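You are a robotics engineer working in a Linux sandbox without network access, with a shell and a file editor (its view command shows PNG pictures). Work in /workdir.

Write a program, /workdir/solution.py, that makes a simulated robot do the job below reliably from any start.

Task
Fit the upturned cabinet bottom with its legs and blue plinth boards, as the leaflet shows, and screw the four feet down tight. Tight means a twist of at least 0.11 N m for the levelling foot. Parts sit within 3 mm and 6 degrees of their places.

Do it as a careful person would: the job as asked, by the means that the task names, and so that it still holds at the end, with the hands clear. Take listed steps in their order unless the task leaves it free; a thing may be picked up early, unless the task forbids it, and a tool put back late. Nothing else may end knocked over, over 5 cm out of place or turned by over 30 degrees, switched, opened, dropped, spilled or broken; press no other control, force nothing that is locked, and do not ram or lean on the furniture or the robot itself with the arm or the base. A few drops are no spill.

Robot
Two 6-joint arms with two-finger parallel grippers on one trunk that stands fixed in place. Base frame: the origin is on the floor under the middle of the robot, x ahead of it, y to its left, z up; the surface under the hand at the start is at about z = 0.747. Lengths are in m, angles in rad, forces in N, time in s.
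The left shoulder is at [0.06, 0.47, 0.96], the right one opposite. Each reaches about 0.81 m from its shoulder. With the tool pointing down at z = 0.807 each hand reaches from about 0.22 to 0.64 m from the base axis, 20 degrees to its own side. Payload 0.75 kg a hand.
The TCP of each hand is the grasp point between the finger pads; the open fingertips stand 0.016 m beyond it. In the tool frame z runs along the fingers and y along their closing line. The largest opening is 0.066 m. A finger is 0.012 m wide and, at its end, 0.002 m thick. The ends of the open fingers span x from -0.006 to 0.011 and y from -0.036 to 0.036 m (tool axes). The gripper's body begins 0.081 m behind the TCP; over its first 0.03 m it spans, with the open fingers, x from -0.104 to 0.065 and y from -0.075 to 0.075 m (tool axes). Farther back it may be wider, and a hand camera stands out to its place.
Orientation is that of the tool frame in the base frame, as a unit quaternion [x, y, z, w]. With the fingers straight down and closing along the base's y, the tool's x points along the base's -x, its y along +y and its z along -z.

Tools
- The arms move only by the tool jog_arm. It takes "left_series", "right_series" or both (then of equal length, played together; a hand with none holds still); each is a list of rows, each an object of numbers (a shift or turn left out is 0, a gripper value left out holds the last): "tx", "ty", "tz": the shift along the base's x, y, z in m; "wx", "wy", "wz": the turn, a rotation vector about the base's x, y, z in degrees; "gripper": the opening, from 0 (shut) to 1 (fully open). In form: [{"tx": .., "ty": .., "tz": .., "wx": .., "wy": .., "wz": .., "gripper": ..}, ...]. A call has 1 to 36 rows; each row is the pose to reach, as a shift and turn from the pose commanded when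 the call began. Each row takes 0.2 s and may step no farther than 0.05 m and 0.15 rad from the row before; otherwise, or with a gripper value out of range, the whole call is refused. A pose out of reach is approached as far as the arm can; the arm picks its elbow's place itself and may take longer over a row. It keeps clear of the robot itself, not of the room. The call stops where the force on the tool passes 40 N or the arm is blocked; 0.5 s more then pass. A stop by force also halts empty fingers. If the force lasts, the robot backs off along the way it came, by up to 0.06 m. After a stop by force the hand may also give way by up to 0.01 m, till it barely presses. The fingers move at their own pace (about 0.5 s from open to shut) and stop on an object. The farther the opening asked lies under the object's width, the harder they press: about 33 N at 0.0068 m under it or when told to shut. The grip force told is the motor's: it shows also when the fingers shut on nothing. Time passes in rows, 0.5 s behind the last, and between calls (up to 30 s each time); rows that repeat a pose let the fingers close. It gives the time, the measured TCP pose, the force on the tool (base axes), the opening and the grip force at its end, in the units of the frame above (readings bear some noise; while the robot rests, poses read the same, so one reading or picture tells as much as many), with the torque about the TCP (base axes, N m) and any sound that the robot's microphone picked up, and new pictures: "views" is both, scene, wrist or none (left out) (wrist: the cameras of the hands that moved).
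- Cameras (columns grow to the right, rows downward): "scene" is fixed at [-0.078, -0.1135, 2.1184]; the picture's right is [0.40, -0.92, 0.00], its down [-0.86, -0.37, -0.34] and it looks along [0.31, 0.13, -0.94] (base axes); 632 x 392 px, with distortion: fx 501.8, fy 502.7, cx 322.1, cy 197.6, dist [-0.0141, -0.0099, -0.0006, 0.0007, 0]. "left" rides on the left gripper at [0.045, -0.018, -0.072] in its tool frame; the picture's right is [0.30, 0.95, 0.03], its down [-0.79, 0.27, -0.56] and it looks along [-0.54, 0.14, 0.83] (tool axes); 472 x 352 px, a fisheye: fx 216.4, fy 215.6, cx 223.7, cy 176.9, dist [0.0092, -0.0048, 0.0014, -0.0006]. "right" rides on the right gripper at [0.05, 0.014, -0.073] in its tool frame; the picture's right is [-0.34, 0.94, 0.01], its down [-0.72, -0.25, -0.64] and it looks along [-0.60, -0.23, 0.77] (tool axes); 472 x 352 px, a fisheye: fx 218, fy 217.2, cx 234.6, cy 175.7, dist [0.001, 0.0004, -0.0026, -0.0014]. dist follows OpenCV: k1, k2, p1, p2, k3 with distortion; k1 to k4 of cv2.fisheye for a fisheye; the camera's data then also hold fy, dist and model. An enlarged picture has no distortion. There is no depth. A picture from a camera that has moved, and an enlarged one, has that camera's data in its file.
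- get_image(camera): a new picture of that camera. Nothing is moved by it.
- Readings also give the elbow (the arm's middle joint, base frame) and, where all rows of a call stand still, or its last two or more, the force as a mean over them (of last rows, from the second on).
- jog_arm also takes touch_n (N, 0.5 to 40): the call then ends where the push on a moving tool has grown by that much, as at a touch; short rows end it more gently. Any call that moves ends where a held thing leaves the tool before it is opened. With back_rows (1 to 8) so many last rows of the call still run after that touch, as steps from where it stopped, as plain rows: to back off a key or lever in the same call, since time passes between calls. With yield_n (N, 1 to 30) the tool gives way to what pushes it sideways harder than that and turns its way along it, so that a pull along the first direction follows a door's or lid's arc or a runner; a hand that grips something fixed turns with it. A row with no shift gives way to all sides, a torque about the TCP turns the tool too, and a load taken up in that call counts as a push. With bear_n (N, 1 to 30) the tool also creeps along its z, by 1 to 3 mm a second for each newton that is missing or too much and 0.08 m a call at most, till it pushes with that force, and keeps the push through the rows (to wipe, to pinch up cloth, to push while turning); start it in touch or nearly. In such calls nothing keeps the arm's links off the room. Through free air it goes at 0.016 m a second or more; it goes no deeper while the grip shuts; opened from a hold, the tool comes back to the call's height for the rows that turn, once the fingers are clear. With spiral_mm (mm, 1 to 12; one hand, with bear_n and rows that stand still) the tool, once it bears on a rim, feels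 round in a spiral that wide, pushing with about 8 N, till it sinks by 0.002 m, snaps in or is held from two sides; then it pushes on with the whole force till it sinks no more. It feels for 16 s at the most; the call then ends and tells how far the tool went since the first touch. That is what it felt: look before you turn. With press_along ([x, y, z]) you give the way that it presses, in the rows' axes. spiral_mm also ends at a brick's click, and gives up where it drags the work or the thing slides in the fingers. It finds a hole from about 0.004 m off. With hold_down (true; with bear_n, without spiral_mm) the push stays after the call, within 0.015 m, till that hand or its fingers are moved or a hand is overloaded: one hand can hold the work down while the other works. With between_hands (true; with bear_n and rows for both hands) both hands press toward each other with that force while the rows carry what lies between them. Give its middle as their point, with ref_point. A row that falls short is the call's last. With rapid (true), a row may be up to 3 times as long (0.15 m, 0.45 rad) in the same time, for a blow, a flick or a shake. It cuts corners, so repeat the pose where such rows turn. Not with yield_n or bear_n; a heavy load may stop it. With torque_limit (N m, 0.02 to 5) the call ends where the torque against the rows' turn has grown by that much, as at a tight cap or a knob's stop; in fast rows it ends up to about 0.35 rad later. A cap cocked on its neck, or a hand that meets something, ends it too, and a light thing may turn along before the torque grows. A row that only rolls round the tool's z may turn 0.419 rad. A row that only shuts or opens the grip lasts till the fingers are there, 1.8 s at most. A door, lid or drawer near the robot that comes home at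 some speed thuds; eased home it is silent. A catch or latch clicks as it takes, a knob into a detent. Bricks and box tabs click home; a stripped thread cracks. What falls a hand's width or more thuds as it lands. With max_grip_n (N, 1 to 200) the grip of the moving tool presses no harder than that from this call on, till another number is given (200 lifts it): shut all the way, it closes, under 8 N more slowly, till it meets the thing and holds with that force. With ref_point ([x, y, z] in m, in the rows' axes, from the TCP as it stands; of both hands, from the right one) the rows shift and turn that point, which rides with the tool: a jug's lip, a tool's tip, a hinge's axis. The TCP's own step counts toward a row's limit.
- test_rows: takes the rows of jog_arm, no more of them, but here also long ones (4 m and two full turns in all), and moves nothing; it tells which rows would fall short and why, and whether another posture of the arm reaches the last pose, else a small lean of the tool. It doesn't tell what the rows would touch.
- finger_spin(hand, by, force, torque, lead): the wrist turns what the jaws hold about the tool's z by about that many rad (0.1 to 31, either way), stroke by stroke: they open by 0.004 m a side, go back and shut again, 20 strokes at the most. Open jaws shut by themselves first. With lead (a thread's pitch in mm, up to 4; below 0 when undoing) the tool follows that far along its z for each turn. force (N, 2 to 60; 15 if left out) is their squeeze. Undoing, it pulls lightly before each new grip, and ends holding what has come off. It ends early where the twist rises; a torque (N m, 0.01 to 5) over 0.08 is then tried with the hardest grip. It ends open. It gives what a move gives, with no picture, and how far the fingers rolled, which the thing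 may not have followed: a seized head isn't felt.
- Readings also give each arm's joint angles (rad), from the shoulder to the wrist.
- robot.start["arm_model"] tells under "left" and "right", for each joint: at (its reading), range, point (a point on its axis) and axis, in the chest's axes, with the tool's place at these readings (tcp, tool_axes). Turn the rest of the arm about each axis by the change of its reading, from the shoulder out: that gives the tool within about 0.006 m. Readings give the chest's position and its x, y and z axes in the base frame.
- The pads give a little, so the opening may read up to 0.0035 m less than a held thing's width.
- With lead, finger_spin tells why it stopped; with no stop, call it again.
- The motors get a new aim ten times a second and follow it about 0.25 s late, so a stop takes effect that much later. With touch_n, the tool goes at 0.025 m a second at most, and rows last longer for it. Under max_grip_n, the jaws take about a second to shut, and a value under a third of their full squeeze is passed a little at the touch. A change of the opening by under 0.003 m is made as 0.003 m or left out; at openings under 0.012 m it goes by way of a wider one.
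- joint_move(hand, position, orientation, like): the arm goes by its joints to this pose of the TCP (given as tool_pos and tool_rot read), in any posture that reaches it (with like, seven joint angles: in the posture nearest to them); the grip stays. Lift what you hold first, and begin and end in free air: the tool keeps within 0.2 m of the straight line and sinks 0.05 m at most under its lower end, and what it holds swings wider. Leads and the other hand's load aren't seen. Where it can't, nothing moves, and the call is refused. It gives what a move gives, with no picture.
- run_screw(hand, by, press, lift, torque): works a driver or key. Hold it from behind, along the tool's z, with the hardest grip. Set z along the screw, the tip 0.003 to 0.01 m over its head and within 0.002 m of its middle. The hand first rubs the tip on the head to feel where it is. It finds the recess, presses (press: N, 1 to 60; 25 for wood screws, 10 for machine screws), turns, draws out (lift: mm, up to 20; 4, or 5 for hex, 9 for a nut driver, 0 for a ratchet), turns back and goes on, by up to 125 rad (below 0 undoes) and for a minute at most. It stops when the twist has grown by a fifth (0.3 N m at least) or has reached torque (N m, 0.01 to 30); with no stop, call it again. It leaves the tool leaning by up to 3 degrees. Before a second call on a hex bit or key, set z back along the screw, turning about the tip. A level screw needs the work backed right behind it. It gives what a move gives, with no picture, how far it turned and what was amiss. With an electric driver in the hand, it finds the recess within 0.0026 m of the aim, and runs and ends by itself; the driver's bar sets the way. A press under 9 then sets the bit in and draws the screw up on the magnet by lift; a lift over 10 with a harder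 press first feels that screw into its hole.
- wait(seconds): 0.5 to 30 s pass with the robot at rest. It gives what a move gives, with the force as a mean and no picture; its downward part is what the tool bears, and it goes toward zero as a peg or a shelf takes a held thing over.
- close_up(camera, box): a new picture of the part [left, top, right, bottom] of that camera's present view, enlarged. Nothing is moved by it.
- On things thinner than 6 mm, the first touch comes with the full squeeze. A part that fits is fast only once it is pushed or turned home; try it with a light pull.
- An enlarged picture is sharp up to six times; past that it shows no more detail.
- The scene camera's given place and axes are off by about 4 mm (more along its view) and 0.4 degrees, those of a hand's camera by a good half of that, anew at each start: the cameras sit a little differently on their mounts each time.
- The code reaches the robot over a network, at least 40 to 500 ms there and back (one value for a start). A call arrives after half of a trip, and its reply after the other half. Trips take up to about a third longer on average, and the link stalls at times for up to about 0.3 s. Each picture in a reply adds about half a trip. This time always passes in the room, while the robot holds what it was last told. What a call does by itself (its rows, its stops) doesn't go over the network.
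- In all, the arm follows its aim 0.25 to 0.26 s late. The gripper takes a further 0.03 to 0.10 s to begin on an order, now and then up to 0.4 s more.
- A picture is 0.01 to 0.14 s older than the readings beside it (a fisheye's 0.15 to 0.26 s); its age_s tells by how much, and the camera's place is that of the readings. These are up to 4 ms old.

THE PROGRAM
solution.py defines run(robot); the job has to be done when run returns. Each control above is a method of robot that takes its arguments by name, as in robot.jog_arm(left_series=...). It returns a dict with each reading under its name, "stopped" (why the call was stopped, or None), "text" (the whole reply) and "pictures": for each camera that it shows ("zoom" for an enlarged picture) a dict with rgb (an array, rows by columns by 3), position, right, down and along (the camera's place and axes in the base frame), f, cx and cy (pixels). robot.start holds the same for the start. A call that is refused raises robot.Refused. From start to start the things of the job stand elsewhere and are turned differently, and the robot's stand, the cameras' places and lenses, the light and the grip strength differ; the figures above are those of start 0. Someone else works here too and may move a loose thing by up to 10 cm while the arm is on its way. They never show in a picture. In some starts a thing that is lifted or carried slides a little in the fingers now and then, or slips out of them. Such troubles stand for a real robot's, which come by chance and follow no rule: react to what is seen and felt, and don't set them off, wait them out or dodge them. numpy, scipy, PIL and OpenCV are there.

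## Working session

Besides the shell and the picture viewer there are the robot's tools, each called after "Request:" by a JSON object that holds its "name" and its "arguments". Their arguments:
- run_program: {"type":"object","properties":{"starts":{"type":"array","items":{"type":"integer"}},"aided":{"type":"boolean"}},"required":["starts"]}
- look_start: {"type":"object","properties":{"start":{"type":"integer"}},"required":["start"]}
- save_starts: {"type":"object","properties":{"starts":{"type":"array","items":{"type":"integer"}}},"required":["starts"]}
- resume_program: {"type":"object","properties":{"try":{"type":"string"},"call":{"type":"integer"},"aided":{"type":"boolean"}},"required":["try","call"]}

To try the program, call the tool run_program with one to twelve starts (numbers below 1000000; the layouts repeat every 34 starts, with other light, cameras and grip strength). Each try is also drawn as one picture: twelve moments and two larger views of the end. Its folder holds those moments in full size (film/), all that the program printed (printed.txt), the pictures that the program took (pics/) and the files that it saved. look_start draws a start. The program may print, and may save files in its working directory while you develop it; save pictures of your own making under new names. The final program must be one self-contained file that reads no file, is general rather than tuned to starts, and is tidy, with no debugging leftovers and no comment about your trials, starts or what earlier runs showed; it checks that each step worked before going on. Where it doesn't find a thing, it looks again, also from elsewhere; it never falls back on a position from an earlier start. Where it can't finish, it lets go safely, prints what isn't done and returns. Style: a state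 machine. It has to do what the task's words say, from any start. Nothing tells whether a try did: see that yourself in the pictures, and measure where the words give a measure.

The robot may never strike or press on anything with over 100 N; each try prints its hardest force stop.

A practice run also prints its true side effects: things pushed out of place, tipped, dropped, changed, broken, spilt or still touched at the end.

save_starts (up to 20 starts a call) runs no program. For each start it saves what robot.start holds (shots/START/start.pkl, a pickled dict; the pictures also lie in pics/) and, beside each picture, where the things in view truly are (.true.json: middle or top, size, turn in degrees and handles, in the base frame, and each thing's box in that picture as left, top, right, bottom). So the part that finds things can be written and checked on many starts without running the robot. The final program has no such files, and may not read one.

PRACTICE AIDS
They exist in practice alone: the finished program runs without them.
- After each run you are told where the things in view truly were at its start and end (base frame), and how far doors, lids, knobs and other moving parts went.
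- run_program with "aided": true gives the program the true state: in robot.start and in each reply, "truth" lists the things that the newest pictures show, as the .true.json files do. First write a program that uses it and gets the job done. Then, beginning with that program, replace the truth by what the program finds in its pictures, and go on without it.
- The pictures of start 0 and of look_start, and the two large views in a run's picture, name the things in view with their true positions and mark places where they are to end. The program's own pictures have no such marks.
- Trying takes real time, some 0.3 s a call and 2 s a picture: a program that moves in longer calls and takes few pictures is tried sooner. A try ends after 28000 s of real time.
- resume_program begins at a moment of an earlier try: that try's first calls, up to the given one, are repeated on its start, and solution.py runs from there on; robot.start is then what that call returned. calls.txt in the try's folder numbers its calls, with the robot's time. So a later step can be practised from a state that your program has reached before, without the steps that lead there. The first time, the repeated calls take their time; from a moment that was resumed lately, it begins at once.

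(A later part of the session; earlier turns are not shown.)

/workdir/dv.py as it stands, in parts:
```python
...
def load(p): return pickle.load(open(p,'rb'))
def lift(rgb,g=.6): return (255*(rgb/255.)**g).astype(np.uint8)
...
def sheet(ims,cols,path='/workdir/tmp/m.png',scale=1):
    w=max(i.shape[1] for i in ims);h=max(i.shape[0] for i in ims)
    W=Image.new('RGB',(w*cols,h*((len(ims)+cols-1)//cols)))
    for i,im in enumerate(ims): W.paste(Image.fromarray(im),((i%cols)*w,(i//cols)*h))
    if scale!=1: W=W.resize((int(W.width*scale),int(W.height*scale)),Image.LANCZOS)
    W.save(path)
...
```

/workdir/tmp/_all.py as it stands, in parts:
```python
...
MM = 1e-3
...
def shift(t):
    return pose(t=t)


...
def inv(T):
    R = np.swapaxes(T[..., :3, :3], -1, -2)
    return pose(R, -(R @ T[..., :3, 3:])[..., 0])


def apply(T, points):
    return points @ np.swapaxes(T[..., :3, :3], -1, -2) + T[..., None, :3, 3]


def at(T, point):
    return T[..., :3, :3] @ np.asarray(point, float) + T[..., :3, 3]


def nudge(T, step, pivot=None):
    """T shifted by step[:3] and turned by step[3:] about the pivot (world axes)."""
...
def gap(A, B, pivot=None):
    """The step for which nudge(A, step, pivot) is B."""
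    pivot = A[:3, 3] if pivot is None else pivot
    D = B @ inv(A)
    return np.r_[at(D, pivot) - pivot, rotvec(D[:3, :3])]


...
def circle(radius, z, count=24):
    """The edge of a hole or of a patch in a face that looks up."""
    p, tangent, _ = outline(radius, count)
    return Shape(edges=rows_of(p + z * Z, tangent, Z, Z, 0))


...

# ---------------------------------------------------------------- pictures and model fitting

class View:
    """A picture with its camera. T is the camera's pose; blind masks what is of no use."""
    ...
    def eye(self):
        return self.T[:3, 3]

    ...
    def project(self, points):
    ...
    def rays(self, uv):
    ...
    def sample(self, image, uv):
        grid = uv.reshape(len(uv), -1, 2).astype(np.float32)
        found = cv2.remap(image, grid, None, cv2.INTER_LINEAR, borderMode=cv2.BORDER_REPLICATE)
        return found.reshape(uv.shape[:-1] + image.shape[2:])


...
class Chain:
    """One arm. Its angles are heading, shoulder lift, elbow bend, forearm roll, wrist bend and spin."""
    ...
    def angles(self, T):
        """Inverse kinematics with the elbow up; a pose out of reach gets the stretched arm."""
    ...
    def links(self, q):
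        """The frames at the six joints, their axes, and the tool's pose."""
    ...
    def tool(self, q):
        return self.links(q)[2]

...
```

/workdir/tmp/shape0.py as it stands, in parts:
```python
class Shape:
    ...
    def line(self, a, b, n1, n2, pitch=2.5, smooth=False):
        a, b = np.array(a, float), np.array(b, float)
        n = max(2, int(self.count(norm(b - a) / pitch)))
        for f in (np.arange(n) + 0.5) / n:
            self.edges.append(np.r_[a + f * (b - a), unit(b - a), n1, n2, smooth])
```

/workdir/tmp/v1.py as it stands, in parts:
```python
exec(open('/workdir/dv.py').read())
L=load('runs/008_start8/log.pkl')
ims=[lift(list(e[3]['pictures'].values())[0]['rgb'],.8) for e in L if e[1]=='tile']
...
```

```bash
cd /workdir; cat > tmp/p4.py <<'E'
exec(open('/workdir/dv.py').read())
am=load('/workdir/shots/6/start.pkl')['arm_model']
CH={h:Chain(am[h],[0,0,.96]) for h in ('left','right')}
def tw(ax,p,tcp): return np.r_[np.cross(ax,tcp-p),ax]
def feats(C,Tr,cmd):
    q=C.angles(Tr); F,A,T=C.links(q); t=Tr[:3,3]; o=F[:,:3,3]
    J=np.array([tw(A[i],o[i],t) for i in range(6)])
    f={}
    f['joint']=J
    f['base']=np.array([np.r_[a,0,0,0] for a in np.eye(3)]+[tw(a,np.array([.43,0,.78]),t) for a in (X,Y)])
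    f['cam']=np.array([np.r_[a,0,0,0] for a in Tr[:3,:3].T]+[tw(a,at(Tr,[.05,0,-.07]),t) for a in Tr[:3,:3].T])
    ms=[(.8,(o[1]+o[2])/2),(.6,(o[2]+o[3])/2),(.9,o[4]+.09*Tr[:3,2])]
    tau=np.array([sum(m*np.cross(p-o[i],-9.8*Z)@A[i] for m,p in ms[[0,0,1,2,2,2][i]:]) for i in range(6)])
    f['grav']=(J*tau[:,None])[1:5]
    f['sgn']=(J*np.sign(tau)[:,None])[3:5]
    f['gain']=J*q[:,None]
    f['sin']=np.r_[J*np.sin(q)[:,None],J*np.cos(q)[:,None]]
    dq=C.angles(cmd)-q
    f['lag']=J*dq[:,None]*50
    f['lagsgn']=J*np.sign(dq)[:,None]
    f['link']=np.array([np.r_[F[i,:3,a],0,0,0] for i in (1,2) for a in (0,1)]+[tw(F[i,:3,a],o[i+1],t) for i in (1,2) for a in (0,2)])
    return f,q
for s in (8,15,25):
  P,k,out=load(f'tmp/cal{s}b.pkl')
  for h in CH:
    O=[o for o in out if o[0]==h and o[3]>.6 and o[4]>170]
    Fs=[feats(CH[h],o[1],o[7])[0] for o in O]
    W=np.array([1e3]*3+[200]*3)
    y=np.array([gap(o[1],o[2]) for o in O])
    print('==',s,h,len(O))
    for names in (['joint','base','cam'],['joint','base','cam','grav'],['joint','base','cam','grav','sgn'],['joint','base','cam','grav','gain'],['joint','base','cam','grav','sin'],['joint','base','cam','grav','lag'],['joint','base','cam','grav','lagsgn'],['joint','base','cam','grav','link']):
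        A=np.array([np.vstack([f[n] for n in names]).T for f in Fs])
        Aw=(A*W[:,None]).reshape(-1,A.shape[2]); x=np.linalg.solve(Aw.T@Aw+np.eye(A.shape[2])/.05**2,Aw.T@(y*W).ravel())
        r=(y-A@x)
        print(names[3:],r.std(0)*[1e3,1e3,1e3,57.3,57.3,57.3], (x[17:]*1e3).round(0) if len(names)>3 else (x*1e3).round(0))
E
python3 tmp/p4.py
```

```text
== 8 left 24
[] [0.9  0.87 0.75 0.21 0.2  0.15] [  8. -12. -12. -15.  64.  15.  12.   5.   3.   9.  -1.  -2.  -2.   0.  -2.  -3.  15.]
['grav'] [0.9  0.85 0.72 0.2  0.18 0.14] [-1. -3.  9.  7.]
['grav', 'sgn'] [0.88 0.82 0.72 0.21 0.19 0.14] [-1. -2.  8. 11.  0. -1.]
['grav', 'gain'] [0.89 0.83 0.71 0.2  0.18 0.14] [ 1. -4.  7. 16. -0. -2.  6. -1.  7. -1.]
['grav', 'sin'] [0.87 0.8  0.71 0.2  0.17 0.12] [ -0.  -1.   9.   9.  11.  -9.  -3.  -0.   1.  -1.  -9. -11.  -8.   9.  -4.   2.]
['grav', 'lag'] [0.91 0.81 0.67 0.2  0.19 0.11] [-0. -5.  6.  9. -1. -1. -1. -2. -2. -2.]
['grav', 'lagsgn'] [0.89 0.8  0.7  0.2  0.18 0.13] [-1. -3. 10.  8. -0. -0. -1.  1. -1. -1.]
['grav', 'link'] [0.89 0.79 0.71 0.21 0.18 0.14] [ 0. -6. 11. 12. -1. -1.  1. -1. -2. -2. -7. -3.]
== 8 right 23
[] [2.48 1.01 1.66 0.25 0.52 0.2 ] [ -5.  19.  10.  17. -55.  -2.  -6.   0.  -5.  -8.   3.   0.   0.  -4.  -2.   2.  -2.]
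['grav'] [2.5  1.   1.65 0.26 0.51 0.2 ] [0. 1. 6. 2.]
['grav', 'sgn'] [2.49 1.01 1.65 0.26 0.51 0.2 ] [ 0.  1.  7. -2. -0.  1.]
['grav', 'gain'] [2.46 1.06 1.68 0.26 0.5  0.19] [-1.  2.  3. 14.  2.  8.  5. -3.  9. -0.]
['grav', 'sin'] [2.42 1.08 1.67 0.27 0.48 0.18] [ -7.  11.   9.   7.  -3. -17.  -4.  -1.  -4.  -0.  -7. -62.  -8.  15.  -9.   1.]
['grav', 'lag'] [2.47 1.02 1.61 0.26 0.51 0.19] [-0.  1.  4.  0.  1.  1. -0. -2. -1. -1.]
['grav', 'lagsgn'] [2.43 1.05 1.65 0.26 0.51 0.19] [ 0.  1.  6.  1.  1. -0. -0. -1. -1.  0.]
['grav', 'link'] [2.46 1.02 1.62 0.27 0.5  0.2 ] [ 0.  0.  6.  2.  0. -0.  2. -0.  2. -3.  8. -2.]
== 15 left 23
[] [1.62 2.03 1.47 0.57 0.35 0.19] [ 28.   8.  -2. -71. -74. -32. -24.  -1.  -0.  -1.  17.  -0.   3.  -2.  -2.  -0. -32.]
['grav'] [1.6  2.06 1.44 0.57 0.34 0.19] [-0. -4.  4. -3.]
['grav', 'sgn'] [1.56 2.04 1.44 0.57 0.35 0.19] [-0. -4. -2. -2.  1. -0.]
['grav', 'gain'] [1.57 2.05 1.45 0.57 0.34 0.16] [-0. -5.  8. -4.  6. -1. -4.  3. -3.  1.]
['grav', 'sin'] [1.51 1.99 1.43 0.57 0.34 0.16] [ -7.   2.   6. -10.  32. -19. -11.   1.  13.   1. -15. -54.  -0. -12.  11.  -1.]
['grav', 'lag'] [1.52 2.02 1.42 0.55 0.35 0.19] [-0. -4.  4. -3.  2. -0.  0.  1.  2.  1.]
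['grav', 'lagsgn'] [1.53 2.06 1.44 0.57 0.35 0.18] [-0. -5.  5. -0. -1.  2.  4. -1.  5.  0.]
['grav', 'link'] [1.52 2.04 1.44 0.57 0.33 0.18] [ -0.  -3.   2.  -4.   1.   1.   1.   1.  -5.   1. -34.   8.]
== 15 right 20
[] [1.16 1.11 1.01 0.19 0.41 0.11] [ 10.   3.  -8. -37.   6.  28.  -6.  -2.  -4. -19.  15.   0.  -0.   1.  -2.  -4.  28.]
['grav'] [1.16 1.   0.95 0.21 0.4  0.12] [ 1. -1. -0.  7.]
['grav', 'sgn'] [1.15 1.   0.94 0.22 0.41 0.12] [ 1. -1.  1.  4. -0.  1.]
['grav', 'gain'] [1.17 0.85 0.94 0.21 0.4  0.13] [-0. -1.  5. 12. -9.  2. -1.  4.  3. -0.]
['grav', 'sin'] [1.06 0.86 0.95 0.2  0.39 0.15] [  1.  -4.   7.  15. -32.   8.   6.   7.  -1.  -1. -13.  12.   5.   6.  -5.  -0.]
['grav', 'lag'] [1.16 1.   0.9  0.21 0.4  0.12] [ 1. -2. -2.  8. -1.  0. -1.  0.  1. -0.]
['grav', 'lagsgn'] [1.15 0.98 0.9  0.21 0.41 0.12] [ 1. -1. -2.  8. -0. -0. -1. -0.  1. -0.]
['grav', 'link'] [1.11 0.83 0.92 0.24 0.36 0.14] [  2.  -5.   0.  13.  -4.  -3.  -1.  -3. -10.  -8. -19.  -6.]
== 25 left 25
[] [0.97 1.27 0.82 0.29 0.35 0.18] [  0. -16.  -7. -13.  12.  -4.   9.  -2.  -1. -12.  -3.   2.  -0.  -5.  -7.   1.  -4.]
['grav'] [0.97 1.3  0.81 0.28 0.34 0.17] [-1. -2. -9. -4.]
['grav', 'sgn'] [0.97 1.3  0.81 0.28 0.33 0.17] [ -1.  -2. -14.  -5.   1.   0.]
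['grav', 'gain'] [0.96 1.31 0.78 0.28 0.33 0.16] [  1.  -2. -10. -14.  -4.  -7.   0.  -0.  -5.  -1.]
['grav', 'sin'] [0.98 1.31 0.78 0.27 0.31 0.17] [ -1.  -0. -20. -15.  -1.  -0.   6. -11.  -3.  -1.  -5.  -2.   2. -24.   5.   0.]
['grav', 'lag'] [0.98 1.32 0.76 0.27 0.34 0.14] [ -0.  -2. -13.  -4.  -1.  -1.  -0.  -3.  -2.  -3.]
['grav', 'lagsgn'] [0.98 1.27 0.78 0.27 0.34 0.15] [ -1.  -2. -11.  -5.  -1.  -1.  -0.  -1.  -1.  -1.]
['grav', 'link'] [0.98 1.3  0.87 0.27 0.3  0.17] [-1. -1. -8. -5.  0.  1. -1.  1.  9.  7. -7.  3.]
== 25 right 22
[] [1.31 1.11 1.21 0.27 0.41 0.14] [-26.   9.  -8.  76.  39. -28.   7. -11. -14. -17.  11.   0.   1.  -3.   0.  -2. -28.]
['grav'] [1.28 1.11 1.18 0.27 0.41 0.12] [ 0. -2. 11.  9.]
['grav', 'sgn'] [1.26 1.1  1.19 0.26 0.41 0.12] [ 0. -2.  7.  4.  1.  1.]
['grav', 'gain'] [1.24 1.06 1.2  0.25 0.41 0.13] [ 2. -3. -0.  8. -8. -8.  4. -7.  1. -0.]
['grav', 'sin'] [1.23 1.03 1.13 0.27 0.4  0.13] [  6.  -7.   5.   6. -11.  -4. -10.  -4.  11.  -0.   3.  33.  -6.  10.   7.  -0.]
['grav', 'lag'] [1.31 1.05 1.17 0.27 0.4  0.12] [ 0. -3.  8.  7.  1. -2. -2. -2. -3. -1.]
['grav', 'lagsgn'] [1.28 1.07 1.16 0.26 0.41 0.12] [ 0. -2. 11.  7.  0. -0. -1.  1. -1.  0.]
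['grav', 'link'] [1.2  1.   1.1  0.26 0.4  0.12] [-0. -6. 11. 13. -0. -0. -2. -0.  9.  4. 39.  5.]
```

```bash
cd /workdir; cat > tmp/p5.py <<'E'
exec(open('/workdir/dv.py').read())
am=load('/workdir/shots/6/start.pkl')['arm_model']
CH={h:Chain(am[h],[0,0,.96]) for h in ('left','right')}
def tau_of(C,q):
    F,A,T=C.links(q); o=F[:,:3,3]
    ms=[(.8,(o[1]+o[2])/2),(.6,(o[2]+o[3])/2),(.9,o[4]+.09*T[:3,2]-.01*T[:3,0])]
    return np.array([sum(m*np.cross(p-o[i],-9.8*Z)@A[i] for m,p in ms[[0,0,1,2,2,2][i]:]) for i in range(6)])
for s in (8,15,25):
  P,k,out=load(f'tmp/cal{s}b.pkl')
  for h in CH:
    C=CH[h]
    O=[o for o in out if o[0]==h and o[3]>.65 and o[4]>170]
    Tr=np.array([o[1] for o in O]); q=C.angles(Tr); dq=C.angles(np.array([o[7] for o in O]))-q; tau=np.array([tau_of(C,a) for a in q])
    mv=np.diff(np.r_[q[:1],q],axis=0)
    Ws=[]
    for o in O:
        cov=np.linalg.inv(o[5])*.3+np.diag([.0002]*3+[.0005]*3)**2
        Ws.append(np.linalg.cholesky(np.linalg.inv(cov)).T)
    print('==',s,h,len(O))
    for name,ex in (('none',[]),('grav',[tau]),('grav+sgn',[tau,np.tanh(tau/.05)]),('grav+gain',[tau,q]),('grav+sin',[tau,np.sin(q),np.cos(q)]),('grav+lag',[tau,np.tanh(dq/.003)]),('grav+mv',[tau,np.sign(mv)])):
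        def model(x):
            d=x[:6]+sum(e*x[18+6*i:24+6*i] for i,e in enumerate(ex))
            return nudge(C.tool(q+d),x[6:12],P[:3,3])@nudge(shift([.05,0,-.07]),x[12:18])@shift([-.05,0,.07])
        def res(x,raw=False):
            T=model(x); r=[]
            for o,t,W in zip(O,T,Ws):
                g=gap(o[6],o[1]@inv(t)@P); r.append(g if raw else W@g)
            if raw: return np.array(r)
            return np.r_[np.ravel(r),x/np.r_[[.05]*6,[.01]*6,[.003]*3,[.005]*3,[.02]*(len(x)-18)]]
        f=least_squares(res,np.zeros(18+6*len(ex)),loss='soft_l1',f_scale=2,max_nfev=15)
        r=res(f.x,True)
        print('%-10s cost %.0f'%(name,f.cost),1.48*np.median(abs(r),0)*[1e3,1e3,1e3,57.3,57.3,57.3],(f.x[18:]*1e3).round(0) if ex else (f.x*1e3).round(0))
E
time python3 tmp/p5.py
```

```text
== 8 left 24
none       cost 128 [0.51 0.41 0.61 0.18 0.16 0.11] [ 11.  -7. -10. -14.  66.  28.  10.   3.   0.  11.  -1.  -5.  -2.  -2.   0.  -2.  -4.   1.]
grav       cost 209 [0.89 0.72 1.18 0.15 0.17 0.14] [-0. -1. -3. -1. -3. -9.]
grav+sgn   cost 167 [0.92 0.7  0.74 0.15 0.14 0.16] [ 0. -0. -2.  2.  8. -0. -0.  7.  1.  1. -1. -4.]
grav+gain  cost 489 [1.54 0.84 1.13 0.58 0.38 0.27] [ 0. -1.  6.  0.  3. -0. -2. -4. -1.  1. 18. -1.]
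grav+sin   cost 330 [1.66 0.74 0.83 0.34 0.24 0.19] [  0.  -1.   4.   4.   4.  -1.  -1.  -5. -12.  -2.  20.  -3.   4.   3.  -3.  -7.   4.   2.]
grav+lag   cost 167 [0.79 0.57 0.65 0.16 0.21 0.11] [-0.  0. -5. 11.  4. -3. -1.  3.  6.  1.  5. -1.]
grav+mv    cost 167 [0.7  1.   0.6  0.18 0.13 0.08] [-0.  1. -7. -2.  1. -3. -0. -1. -1. -1. -1. -2.]
== 8 right 22
none       cost 82 [0.37 0.42 0.69 0.19 0.41 0.11] [ -2.   2.  -4.  14. -50.  -2.  -6.  -0.  -2.  -0.  -2.  -5.   1.   1.  -6.   0.  -0.  -2.]
grav       cost 93 [0.55 0.44 0.72 0.2  0.41 0.14] [ 0. -0.  1. -4. -5.  0.]
grav+sgn   cost 301 [0.78 0.85 0.63 0.18 0.49 0.53] [ 0.  0. -5.  1. -3.  0.  0. -1. -2.  1.  1.  1.]
grav+gain  cost 192 [0.73 0.73 0.84 0.29 0.53 0.27] [  0.  -0.  -1.   1.  -8.   0.   2.   1.  -5.  -4. -14.   0.]
grav+sin   cost 68 [0.25 0.33 0.65 0.16 0.43 0.1 ] [-0. -1.  1. -1. -2.  2.  0.  1.  3.  1. -9. -1. -2. -2.  3.  7. -5.  1.]
grav+lag   cost 225 [0.8  0.58 0.74 0.19 0.58 0.35] [-0.  0. -4. -0. -2.  0.  0.  1.  0.  0.  0. -5.]
grav+mv    cost 132 [0.43 0.69 0.61 0.21 0.4  0.26] [-0.  0. -2.  1. -5.  0.  1.  0. -0. -0. -0.  3.]
== 15 left 23
none       cost 537 [1.36 0.92 1.26 1.58 0.38 0.32] [ 10.   7. -11. -76. -62. -32. -14.   5.  -5. -19.   9.  15.   1.   2.  -2.  -5.  -5. -30.]
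grav       cost 1038 [3.03 2.91 2.03 1.67 0.91 0.37] [ 0.  0. -9.  4. -4.  0.]
grav+sgn   cost 730 [2.03 1.36 1.97 0.94 1.04 0.36] [-0.  2. -3.  2. -5. -0. -0. -6. -4. -1. -2. -3.]
grav+gain  cost 787 [1.66 1.51 1.8  1.86 0.62 0.45] [ -0.  -1.  -4.   3.  -5.  -0.   0.   3.  -8. -11. -18.   3.]
grav+sin   cost 363 [1.4  1.41 1.01 0.25 0.34 0.23] [  0.   0.  -1.  -2.  -9.   0.  -1.  10.  22.  -7. -25.   2.  11.  -5.  13. -34.  -3.  -1.]
grav+lag   cost 1455 [3.04 1.37 1.88 2.84 1.01 1.44] [  0.   1. -11.   4.  -2.  -0.  -2.   3.   9.   4.  10.  -6.]
grav+mv    cost 3114 [4.97 2.09 6.35 4.35 2.18 3.03] [ 0.  0. -9.  2.  0. -0. -0. -1.  1. -4. -0.  1.]
== 15 right 19
none       cost 30 [0.32 0.31 0.47 0.18 0.17 0.11] [ 12. -15.  -8. -34.   7.  57.  -2.  -1.   7.  -5.   0.  -0.  -1.  -1.   1.   0.  -2.   1.]
grav       cost 29 [0.34 0.33 0.52 0.2  0.16 0.08] [-0. -0.  2.  1. -0.  9.]
grav+sgn   cost 33 [0.24 0.36 0.57 0.18 0.17 0.09] [ 0. -0.  1. -0. -0.  0.  0.  6. -5.  0.  0.  1.]
grav+gain  cost 29 [0.34 0.25 0.54 0.15 0.19 0.1 ] [ 0.  1. -0. -4. -2. 11. -3. -6. -1. -2. -2.  0.]
grav+sin   cost 36 [0.38 0.32 0.51 0.14 0.19 0.11] [ 0.  1. -2. -4.  1.  3.  2. -5. -2. -4.  3.  0.  6.  3.  1. -8.  2.  1.]
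grav+lag   cost 46 [0.17 0.4  0.53 0.23 0.27 0.12] [ 0.  0. -1.  2. -0.  0.  0.  0. -0. -0.  0.  0.]
grav+mv    cost 34 [0.33 0.37 0.55 0.19 0.21 0.1 ] [ 0.  0.  0.  1.  1.  2. -0. -0. -0.  0. -0.  1.]
== 25 left 25
none       cost 93 [0.49 0.78 0.44 0.23 0.24 0.19] [  4.   1.   4. -14.  10.  -5.   8.  -4.  -7.  -3.   0.  -2.   2.   1.  -3.  -5.  -0.  -0.]
grav       cost 87 [0.39 0.72 0.49 0.22 0.25 0.19] [  0.   0.  -1.   5.   2. -18.]
grav+sgn   cost 85 [0.46 0.71 0.43 0.25 0.24 0.18] [ 0.  0. -1. -0. -1. -1.  0. -0.  2.  1.  0. -2.]
grav+gain  cost 82 [0.4  0.72 0.43 0.24 0.24 0.16] [-0. -2.  2.  5. -0. -9.  2. 10. -0. -1. -1. -1.]
grav+sin   cost 75 [0.28 0.64 0.36 0.21 0.25 0.19] [  0.  -3.   4.   5.  -4.  -4.   7.   3.  -4.  -3.  -1.  -2.  -3. -15.  -1. -15.   1.  -0.]
grav+lag   cost 86 [0.37 0.69 0.39 0.21 0.24 0.19] [ -0.   0.  -1.   4.   1. -20.   0.  -0.  -0.  -0.  -1.  -0.]
grav+mv    cost 71 [0.4  0.62 0.48 0.27 0.25 0.16] [-0.  0. -0.  5.  3. -6.  0.  0. -0. -1. -0. -2.]
== 25 right 21
none       cost 222 [1.08 1.46 0.68 0.35 0.48 0.09] [-17.  -8.  -6.  76.  43. -27.  13. -11.  -5.  -3.   2.  -5.   1.   1.  -4.   1.  -2. -24.]
grav       cost 371 [0.79 0.94 1.39 0.56 0.71 0.4 ] [ 0.  1.  7. -2.  6.  0.]
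grav+sgn   cost 546 [0.91 0.91 3.37 0.58 0.41 0.46] [ 0. -0.  8.  1.  1.  0.  0. -1. -1. -3.  3.  7.]
grav+gain  cost 364 [1.03 1.12 1.65 0.6  0.87 0.35] [ 0. -1.  8. -1.  7.  0. -7. -2. -4.  5.  8.  0.]
grav+sin   cost 135 [0.69 0.88 1.04 0.33 0.52 0.33] [ -0.   0.  -2.   9.   0.   1. -10.  -4.  -2.  -2.  16.   1.  -9.   1.   0.  32.  11.  -5.]
grav+lag   cost 919 [3.24 1.9  3.04 0.4  0.66 0.53] [-0. -1.  9. -4.  7.  0.  1.  3.  5.  1. -2.  2.]
grav+mv    cost 82 [0.52 0.48 0.63 0.3  0.27 0.11] [-0.  0.  1. -1. -1.  6.  0.  0.  1. -0.  1. -0.]
real	0m23.457s
user	0m23.138s
sys	0m0.049s
```

```bash
cd /workdir; cat > tmp/g2.py <<'E'
exec(open('/workdir/dv.py').read())
L=[e for e in load('runs/008_start8/log.pkl') if e[1]=='own']
ims=[]
for e in L[:2]:
    v=View(list(e[3]['pictures'].values())[0])
    im=cv2.resize(lift(v.rgb,.45),None,fx=2,fy=2,interpolation=cv2.INTER_CUBIC)
    for x in range(0,944,100): cv2.line(im,(x,0),(x,8),(255,255,0)); cv2.putText(im,str(x),(x,20),0,.4,(255,255,0))
    Tr=e[3]['T']['left']
    for p in ([0,0,0],[-.006,.033,.016],[.011,.033,.016],[-.006,-.033,.016],[.011,-.033,.016]):
        u=v.project(at(Tr,p))*2+.5; cv2.circle(im,tuple(int(a) for a in u),3,(255,0,0),-1)
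    ims.append(im); print(inv(Tr)@v.T*1000)
sheet(ims,2)
E
time python3 tmp/g2.py
```

```text
[[ 348.33 -767.84 -537.66   54.02]
 [ 937.18  296.83  183.26  -15.49]
 [  18.88 -567.72  823.    -72.81]
 [   0.      0.      0.   1000.  ]]
[[ 347.9  -767.59 -538.31   54.3 ]
 [ 937.35  296.13  183.54  -15.74]
 [  18.53 -568.43  822.52  -72.87]
 [   0.      0.      0.   1000.  ]]
real	0m1.305s
user	0m1.318s
sys	0m0.106s
```

View /workdir/tmp/m.png

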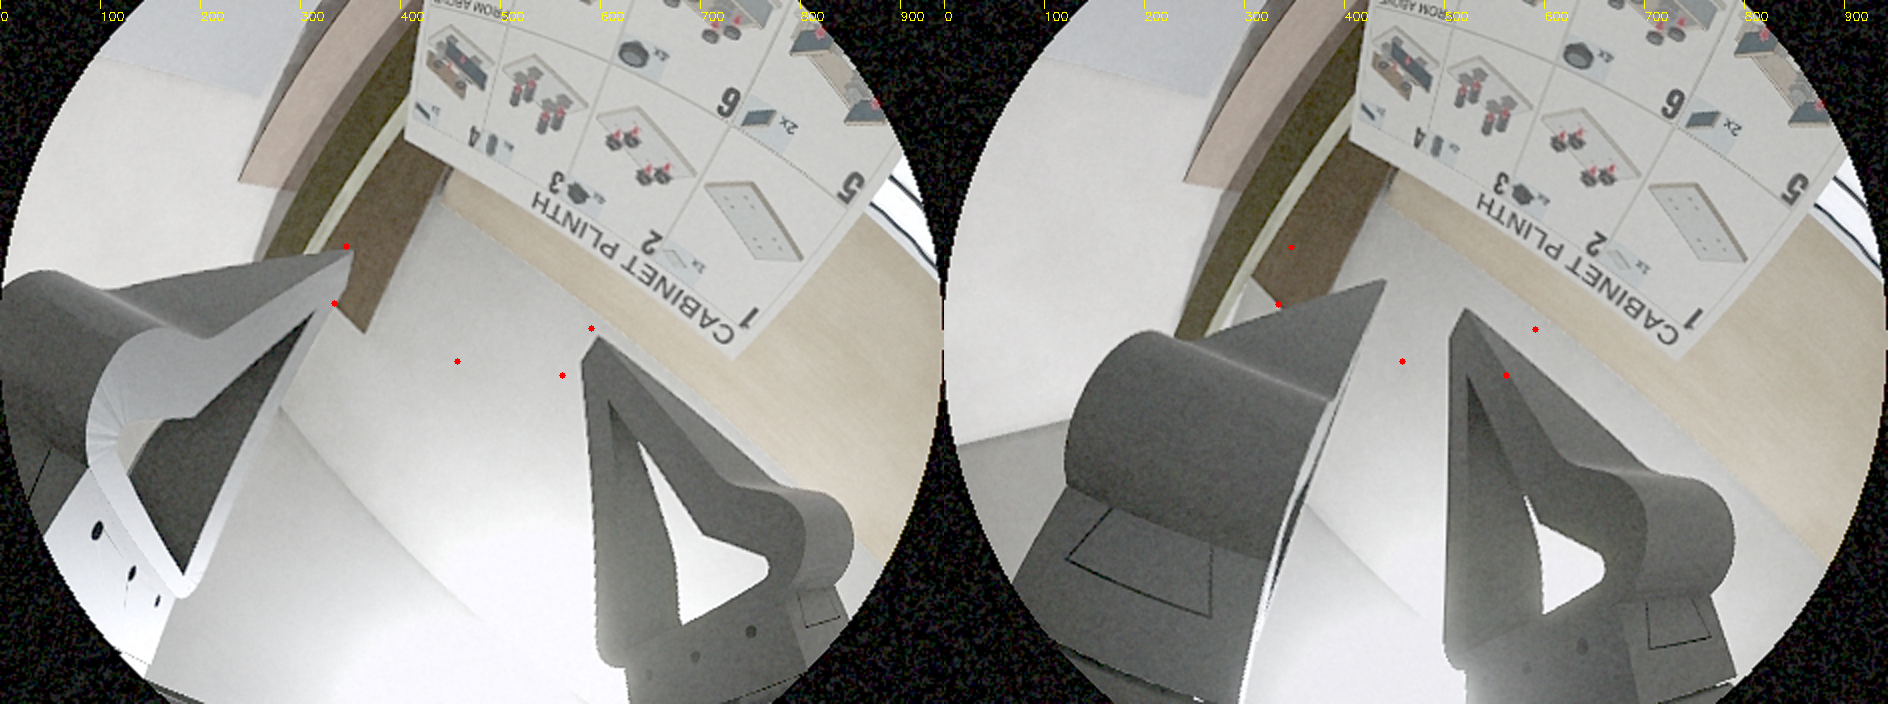

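```bash
cd /workdir; cat > tmp/g3.py <<'E'
exec(open('/workdir/dv.py').read())
A=load('runs/008_start8/log.pkl'); L=[e for e in A if e[1]=='own']
ims=[]
for e,y in ((L[0],-33),(L[0],33),(L[1],9.9+0)):
    v=View(list(e[3]['pictures'].values())[0]); Tr=e[3]['T']['left']
    gx,gz=np.meshgrid(np.arange(-50,50,.2),np.arange(-100,30,.2))
    im=lift(v.sample(v.rgb,v.project(apply(Tr,np.stack([gx,0*gx+y,gz],-1).reshape(-1,3)*MM)).reshape(gx.shape+(2,))),.45).copy()
    for x in range(-40,50,10): cv2.line(im,((x+50)*5,0),((x+50)*5,650),(255,255,0) if x else (255,0,0)); cv2.putText(im,str(x),((x+50)*5,12),0,.4,(255,0,0))
    for z in range(-90,30,10): cv2.line(im,(0,(z+100)*5),(500,(z+100)*5),(255,255,0) if z else (255,0,0)); cv2.putText(im,str(z),(0,(z+100)*5),0,.4,(255,0,0))
    ims.append(im)
sheet(ims,3)
v0,v1=[View(list(e[3]['pictures'].values())[0]) for e in L[:2]]
def tri(a,b,s):
    o=[];d=[]
    for v,e,uv,w in ((v0,L[0],a,33),(v1,L[1],(b[0]-944,b[1]),9.9)):
        Ti=inv(e[3]['T']['left']); o.append(at(Ti,v.eye)*1000-s*w*Y); d.append(Ti[:3,:3]@v.rays((np.array(uv)-.5)/2))
    t=np.linalg.lstsq(np.c_[d[0],-d[1]],o[1]-o[0],rcond=None)[0]
    print(o[0]+t[0]*d[0],o[1]+t[1]*d[1])
print([e[3].get('left_gripper_width') for e in A if e[0]=='jog_arm'][-60:-30])
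tri((351,251),(1385,279),-1); tri((598,335),(1465,308),1); tri((582,362),(1449,340),1); tri((609,400),(1467,373),1);tri((751,631),(1582,646),1);tri((768,568),(1604,568),1)
tri((52,451),(1113,508),-1); tri((798,591),(1646,603),1); tri((829,588),(1695,598),1);tri((841,617),(1711,638),1)
E
time python3 tmp/g3.py
```

```text
[0.066, 0.066, 0.066, 0.066, 0.066, 0.066, 0.066, 0.0202, 0.0202, 0.0655, 0.0655, 0.0655, 0.0655, 0.0655, 0.0655, 0.0655, 0.0655, 0.0655, 0.0655, 0.0655, 0.0655, 0.0655, 0.0655, 0.0655, 0.0655, 0.0655, 0.0655, 0.0655, 0.0655, 0.0655]
[ 9.46  1.08 17.31] [ 9.78  1.08 17.47]
[10.04  2.54 15.77] [10.09  2.54 15.8 ]
[ 1.42  1.92 14.07] [ 0.86  1.95 13.72]
[ 4.78  3.48 -4.18] [ 5.09  3.48 -3.96]
[ 13.45  10.5  -62.92] [ 13.44  10.5  -62.93]
[ 20.25  10.14 -55.43] [ 20.35  10.14 -55.25]
[ -3.18 -30.84 -51.07] [ -3.03 -30.85 -50.7 ]
[ 20.7   15.36 -60.04] [ 20.65  15.36 -60.17]
[ 22.04  23.31 -60.96] [ 22.15  23.32 -60.69]
[ 20.78  26.03 -66.06] [ 20.76  26.03 -66.14]
real	0m1.187s
user	0m1.408s
sys	0m0.133s
```

View /workdir/tmp/m.png

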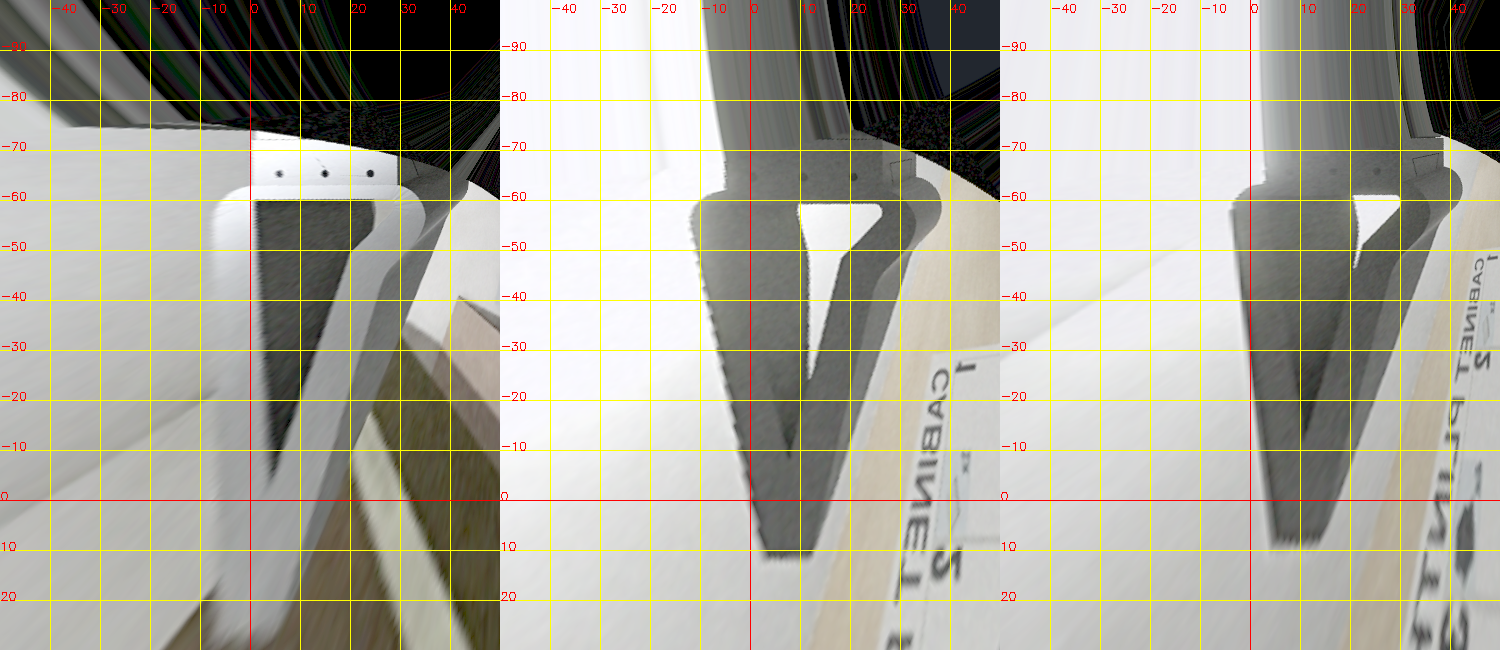

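```bash
cd /workdir; cat > tmp/p6.py <<'E'
exec(open('/workdir/dv.py').read())
am=load('/workdir/shots/6/start.pkl')['arm_model']
CH={h:Chain(am[h],[0,0,.96]) for h in ('left','right')}
exec(open('tmp/p5.py').read().split('for s in')[0].split('\n',3)[3])
for s in (8,15,25):
  L=load(f'runs/008_start{s}/log.pkl')
  for h in CH:
    C=CH[h]; E=[e for e in L if e[0]=='jog_arm' and h+'_series' in e[2]]
    qc=C.angles(np.array([e[3]['cmd'][h] for e in E])); qr=C.angles(np.array([e[3]['T'][h] for e in E]))
    mv=np.diff(qc,axis=0); d=(qc-qr)[1:]*1e3; tau=np.array([tau_of(C,q) for q in qr[1:]])
    print(s,h)
    for j in range(6):
        ok=(abs(mv[:,j])>.05)&(qr[1:,2]>.4)
        A=np.c_[np.sign(mv[ok,j]),np.ones(ok.sum()),tau[ok,j]]
        x=np.linalg.lstsq(A,d[ok,j],rcond=1e-6)[0]
        print('   ',j,'dead,const,grav',x,'res %.1f'%(d[ok,j]-A@x).std(), 'tau',tau[ok,j].mean().round(2))
E
time python3 tmp/p6.py; sed -n 1,12p runs/008_start8/calls.txt | cut -c1-200
```

```text
8 left
    0 dead,const,grav [ 2.89 -0.26  0.  ] res 9.1 tau 0.0
    1 dead,const,grav [  19.34 -134.4   -20.89] res 21.9 tau -6.96
    2 dead,const,grav [ -4.07 123.94 -25.22] res 33.8 tau 3.58
    3 dead,const,grav [ 107.07 -139.69   99.77] res 675.7 tau -0.05
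    4 dead,const,grav [  0.25 -36.53   0.87] res 33.9 tau 0.07
    5 dead,const,grav [ -37.55 -166.07  545.68] res 414.3 tau -0.0
8 right
    0 dead,const,grav [3.42 2.86 0.  ] res 5.4 tau 0.0
    1 dead,const,grav [12.12 -8.93 -3.51] res 8.8 tau -6.89
    2 dead,const,grav [  7.31 128.2  -35.48] res 16.0 tau 3.46
    3 dead,const,grav [ 6.2  -3.21 -0.73] res 13.8 tau -0.04
    4 dead,const,grav [  7.18 -16.25  29.18] res 18.9 tau 0.07
    5 dead,const,grav [   3.34    4.35 -112.65] res 12.0 tau -0.0
15 left
    0 dead,const,grav [153.36 152.4    0.  ] res 559.8 tau 0.0
    1 dead,const,grav [  78.35 -558.89  -76.6 ] res 82.7 tau -6.82
    2 dead,const,grav [  15.32 1405.23 -409.27] res 268.2 tau 3.59
    3 dead,const,grav [ 171.99 -721.72  223.93] res 1707.2 tau -0.04
    4 dead,const,grav [  15.12   74.74 -797.2 ] res 313.2 tau -0.03
    5 dead,const,grav [ -12.93 -148.59 5948.87] res 421.2 tau -0.01
15 right
    0 dead,const,grav [3.69 2.85 0.  ] res 5.0 tau 0.0
    1 dead,const,grav [12.5  -6.71 -3.13] res 9.7 tau -6.99
    2 dead,const,grav [  7.1  181.   -52.17] res 16.9 tau 3.47
    3 dead,const,grav [  3.17  -4.07 -11.95] res 14.3 tau -0.04
    4 dead,const,grav [  7.38 -10.57  38.51] res 19.6 tau 0.08
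    5 dead,const,grav [  1.5    3.88 -62.19] res 10.9 tau -0.0
25 left
    0 dead,const,grav [80.39 73.36  0.  ] res 389.6 tau 0.0
    1 dead,const,grav [10.31 79.16  7.3 ] res 52.2 tau -7.13
    2 dead,const,grav [   6.05  654.42 -175.95] res 75.1 tau 3.54
    3 dead,const,grav [  68.21 -161.19 -199.14] res 697.1 tau -0.08
    4 dead,const,grav [ -7.3  -41.88  46.34] res 58.7 tau 0.02
    5 dead,const,grav [  276.86   245.94 -3572.45] res 785.9 tau -0.0
25 right
    0 dead,const,grav [ 2.23 -0.04  0.  ] res 5.1 tau 0.0
    1 dead,const,grav [ 14.5  -43.77  -8.6 ] res 11.1 tau -6.83
    2 dead,const,grav [6.7  1.78 0.42] res 22.3 tau 3.51
    3 dead,const,grav [ -1.78  -3.52 -11.02] res 16.7 tau 0.02
    4 dead,const,grav [ 11.49 -25.11  73.26] res 20.2 tau 0.14
    5 dead,const,grav [  -1.12    4.09 -257.18] res 13.1 tau -0.0
1 4.7 s jog_arm
2 7.4 s jog_arm
3 10.9 s jog_arm
4 11.1 s get_image
5 11.4 s close_up
6 11.7 s close_up
7 12.0 s close_up
8 12.3 s close_up
9 12.7 s close_up
10 13.0 s close_up
11 13.3 s close_up
12 13.6 s close_up
real	0m0.921s
user	0m0.915s
sys	0m0.128s
```

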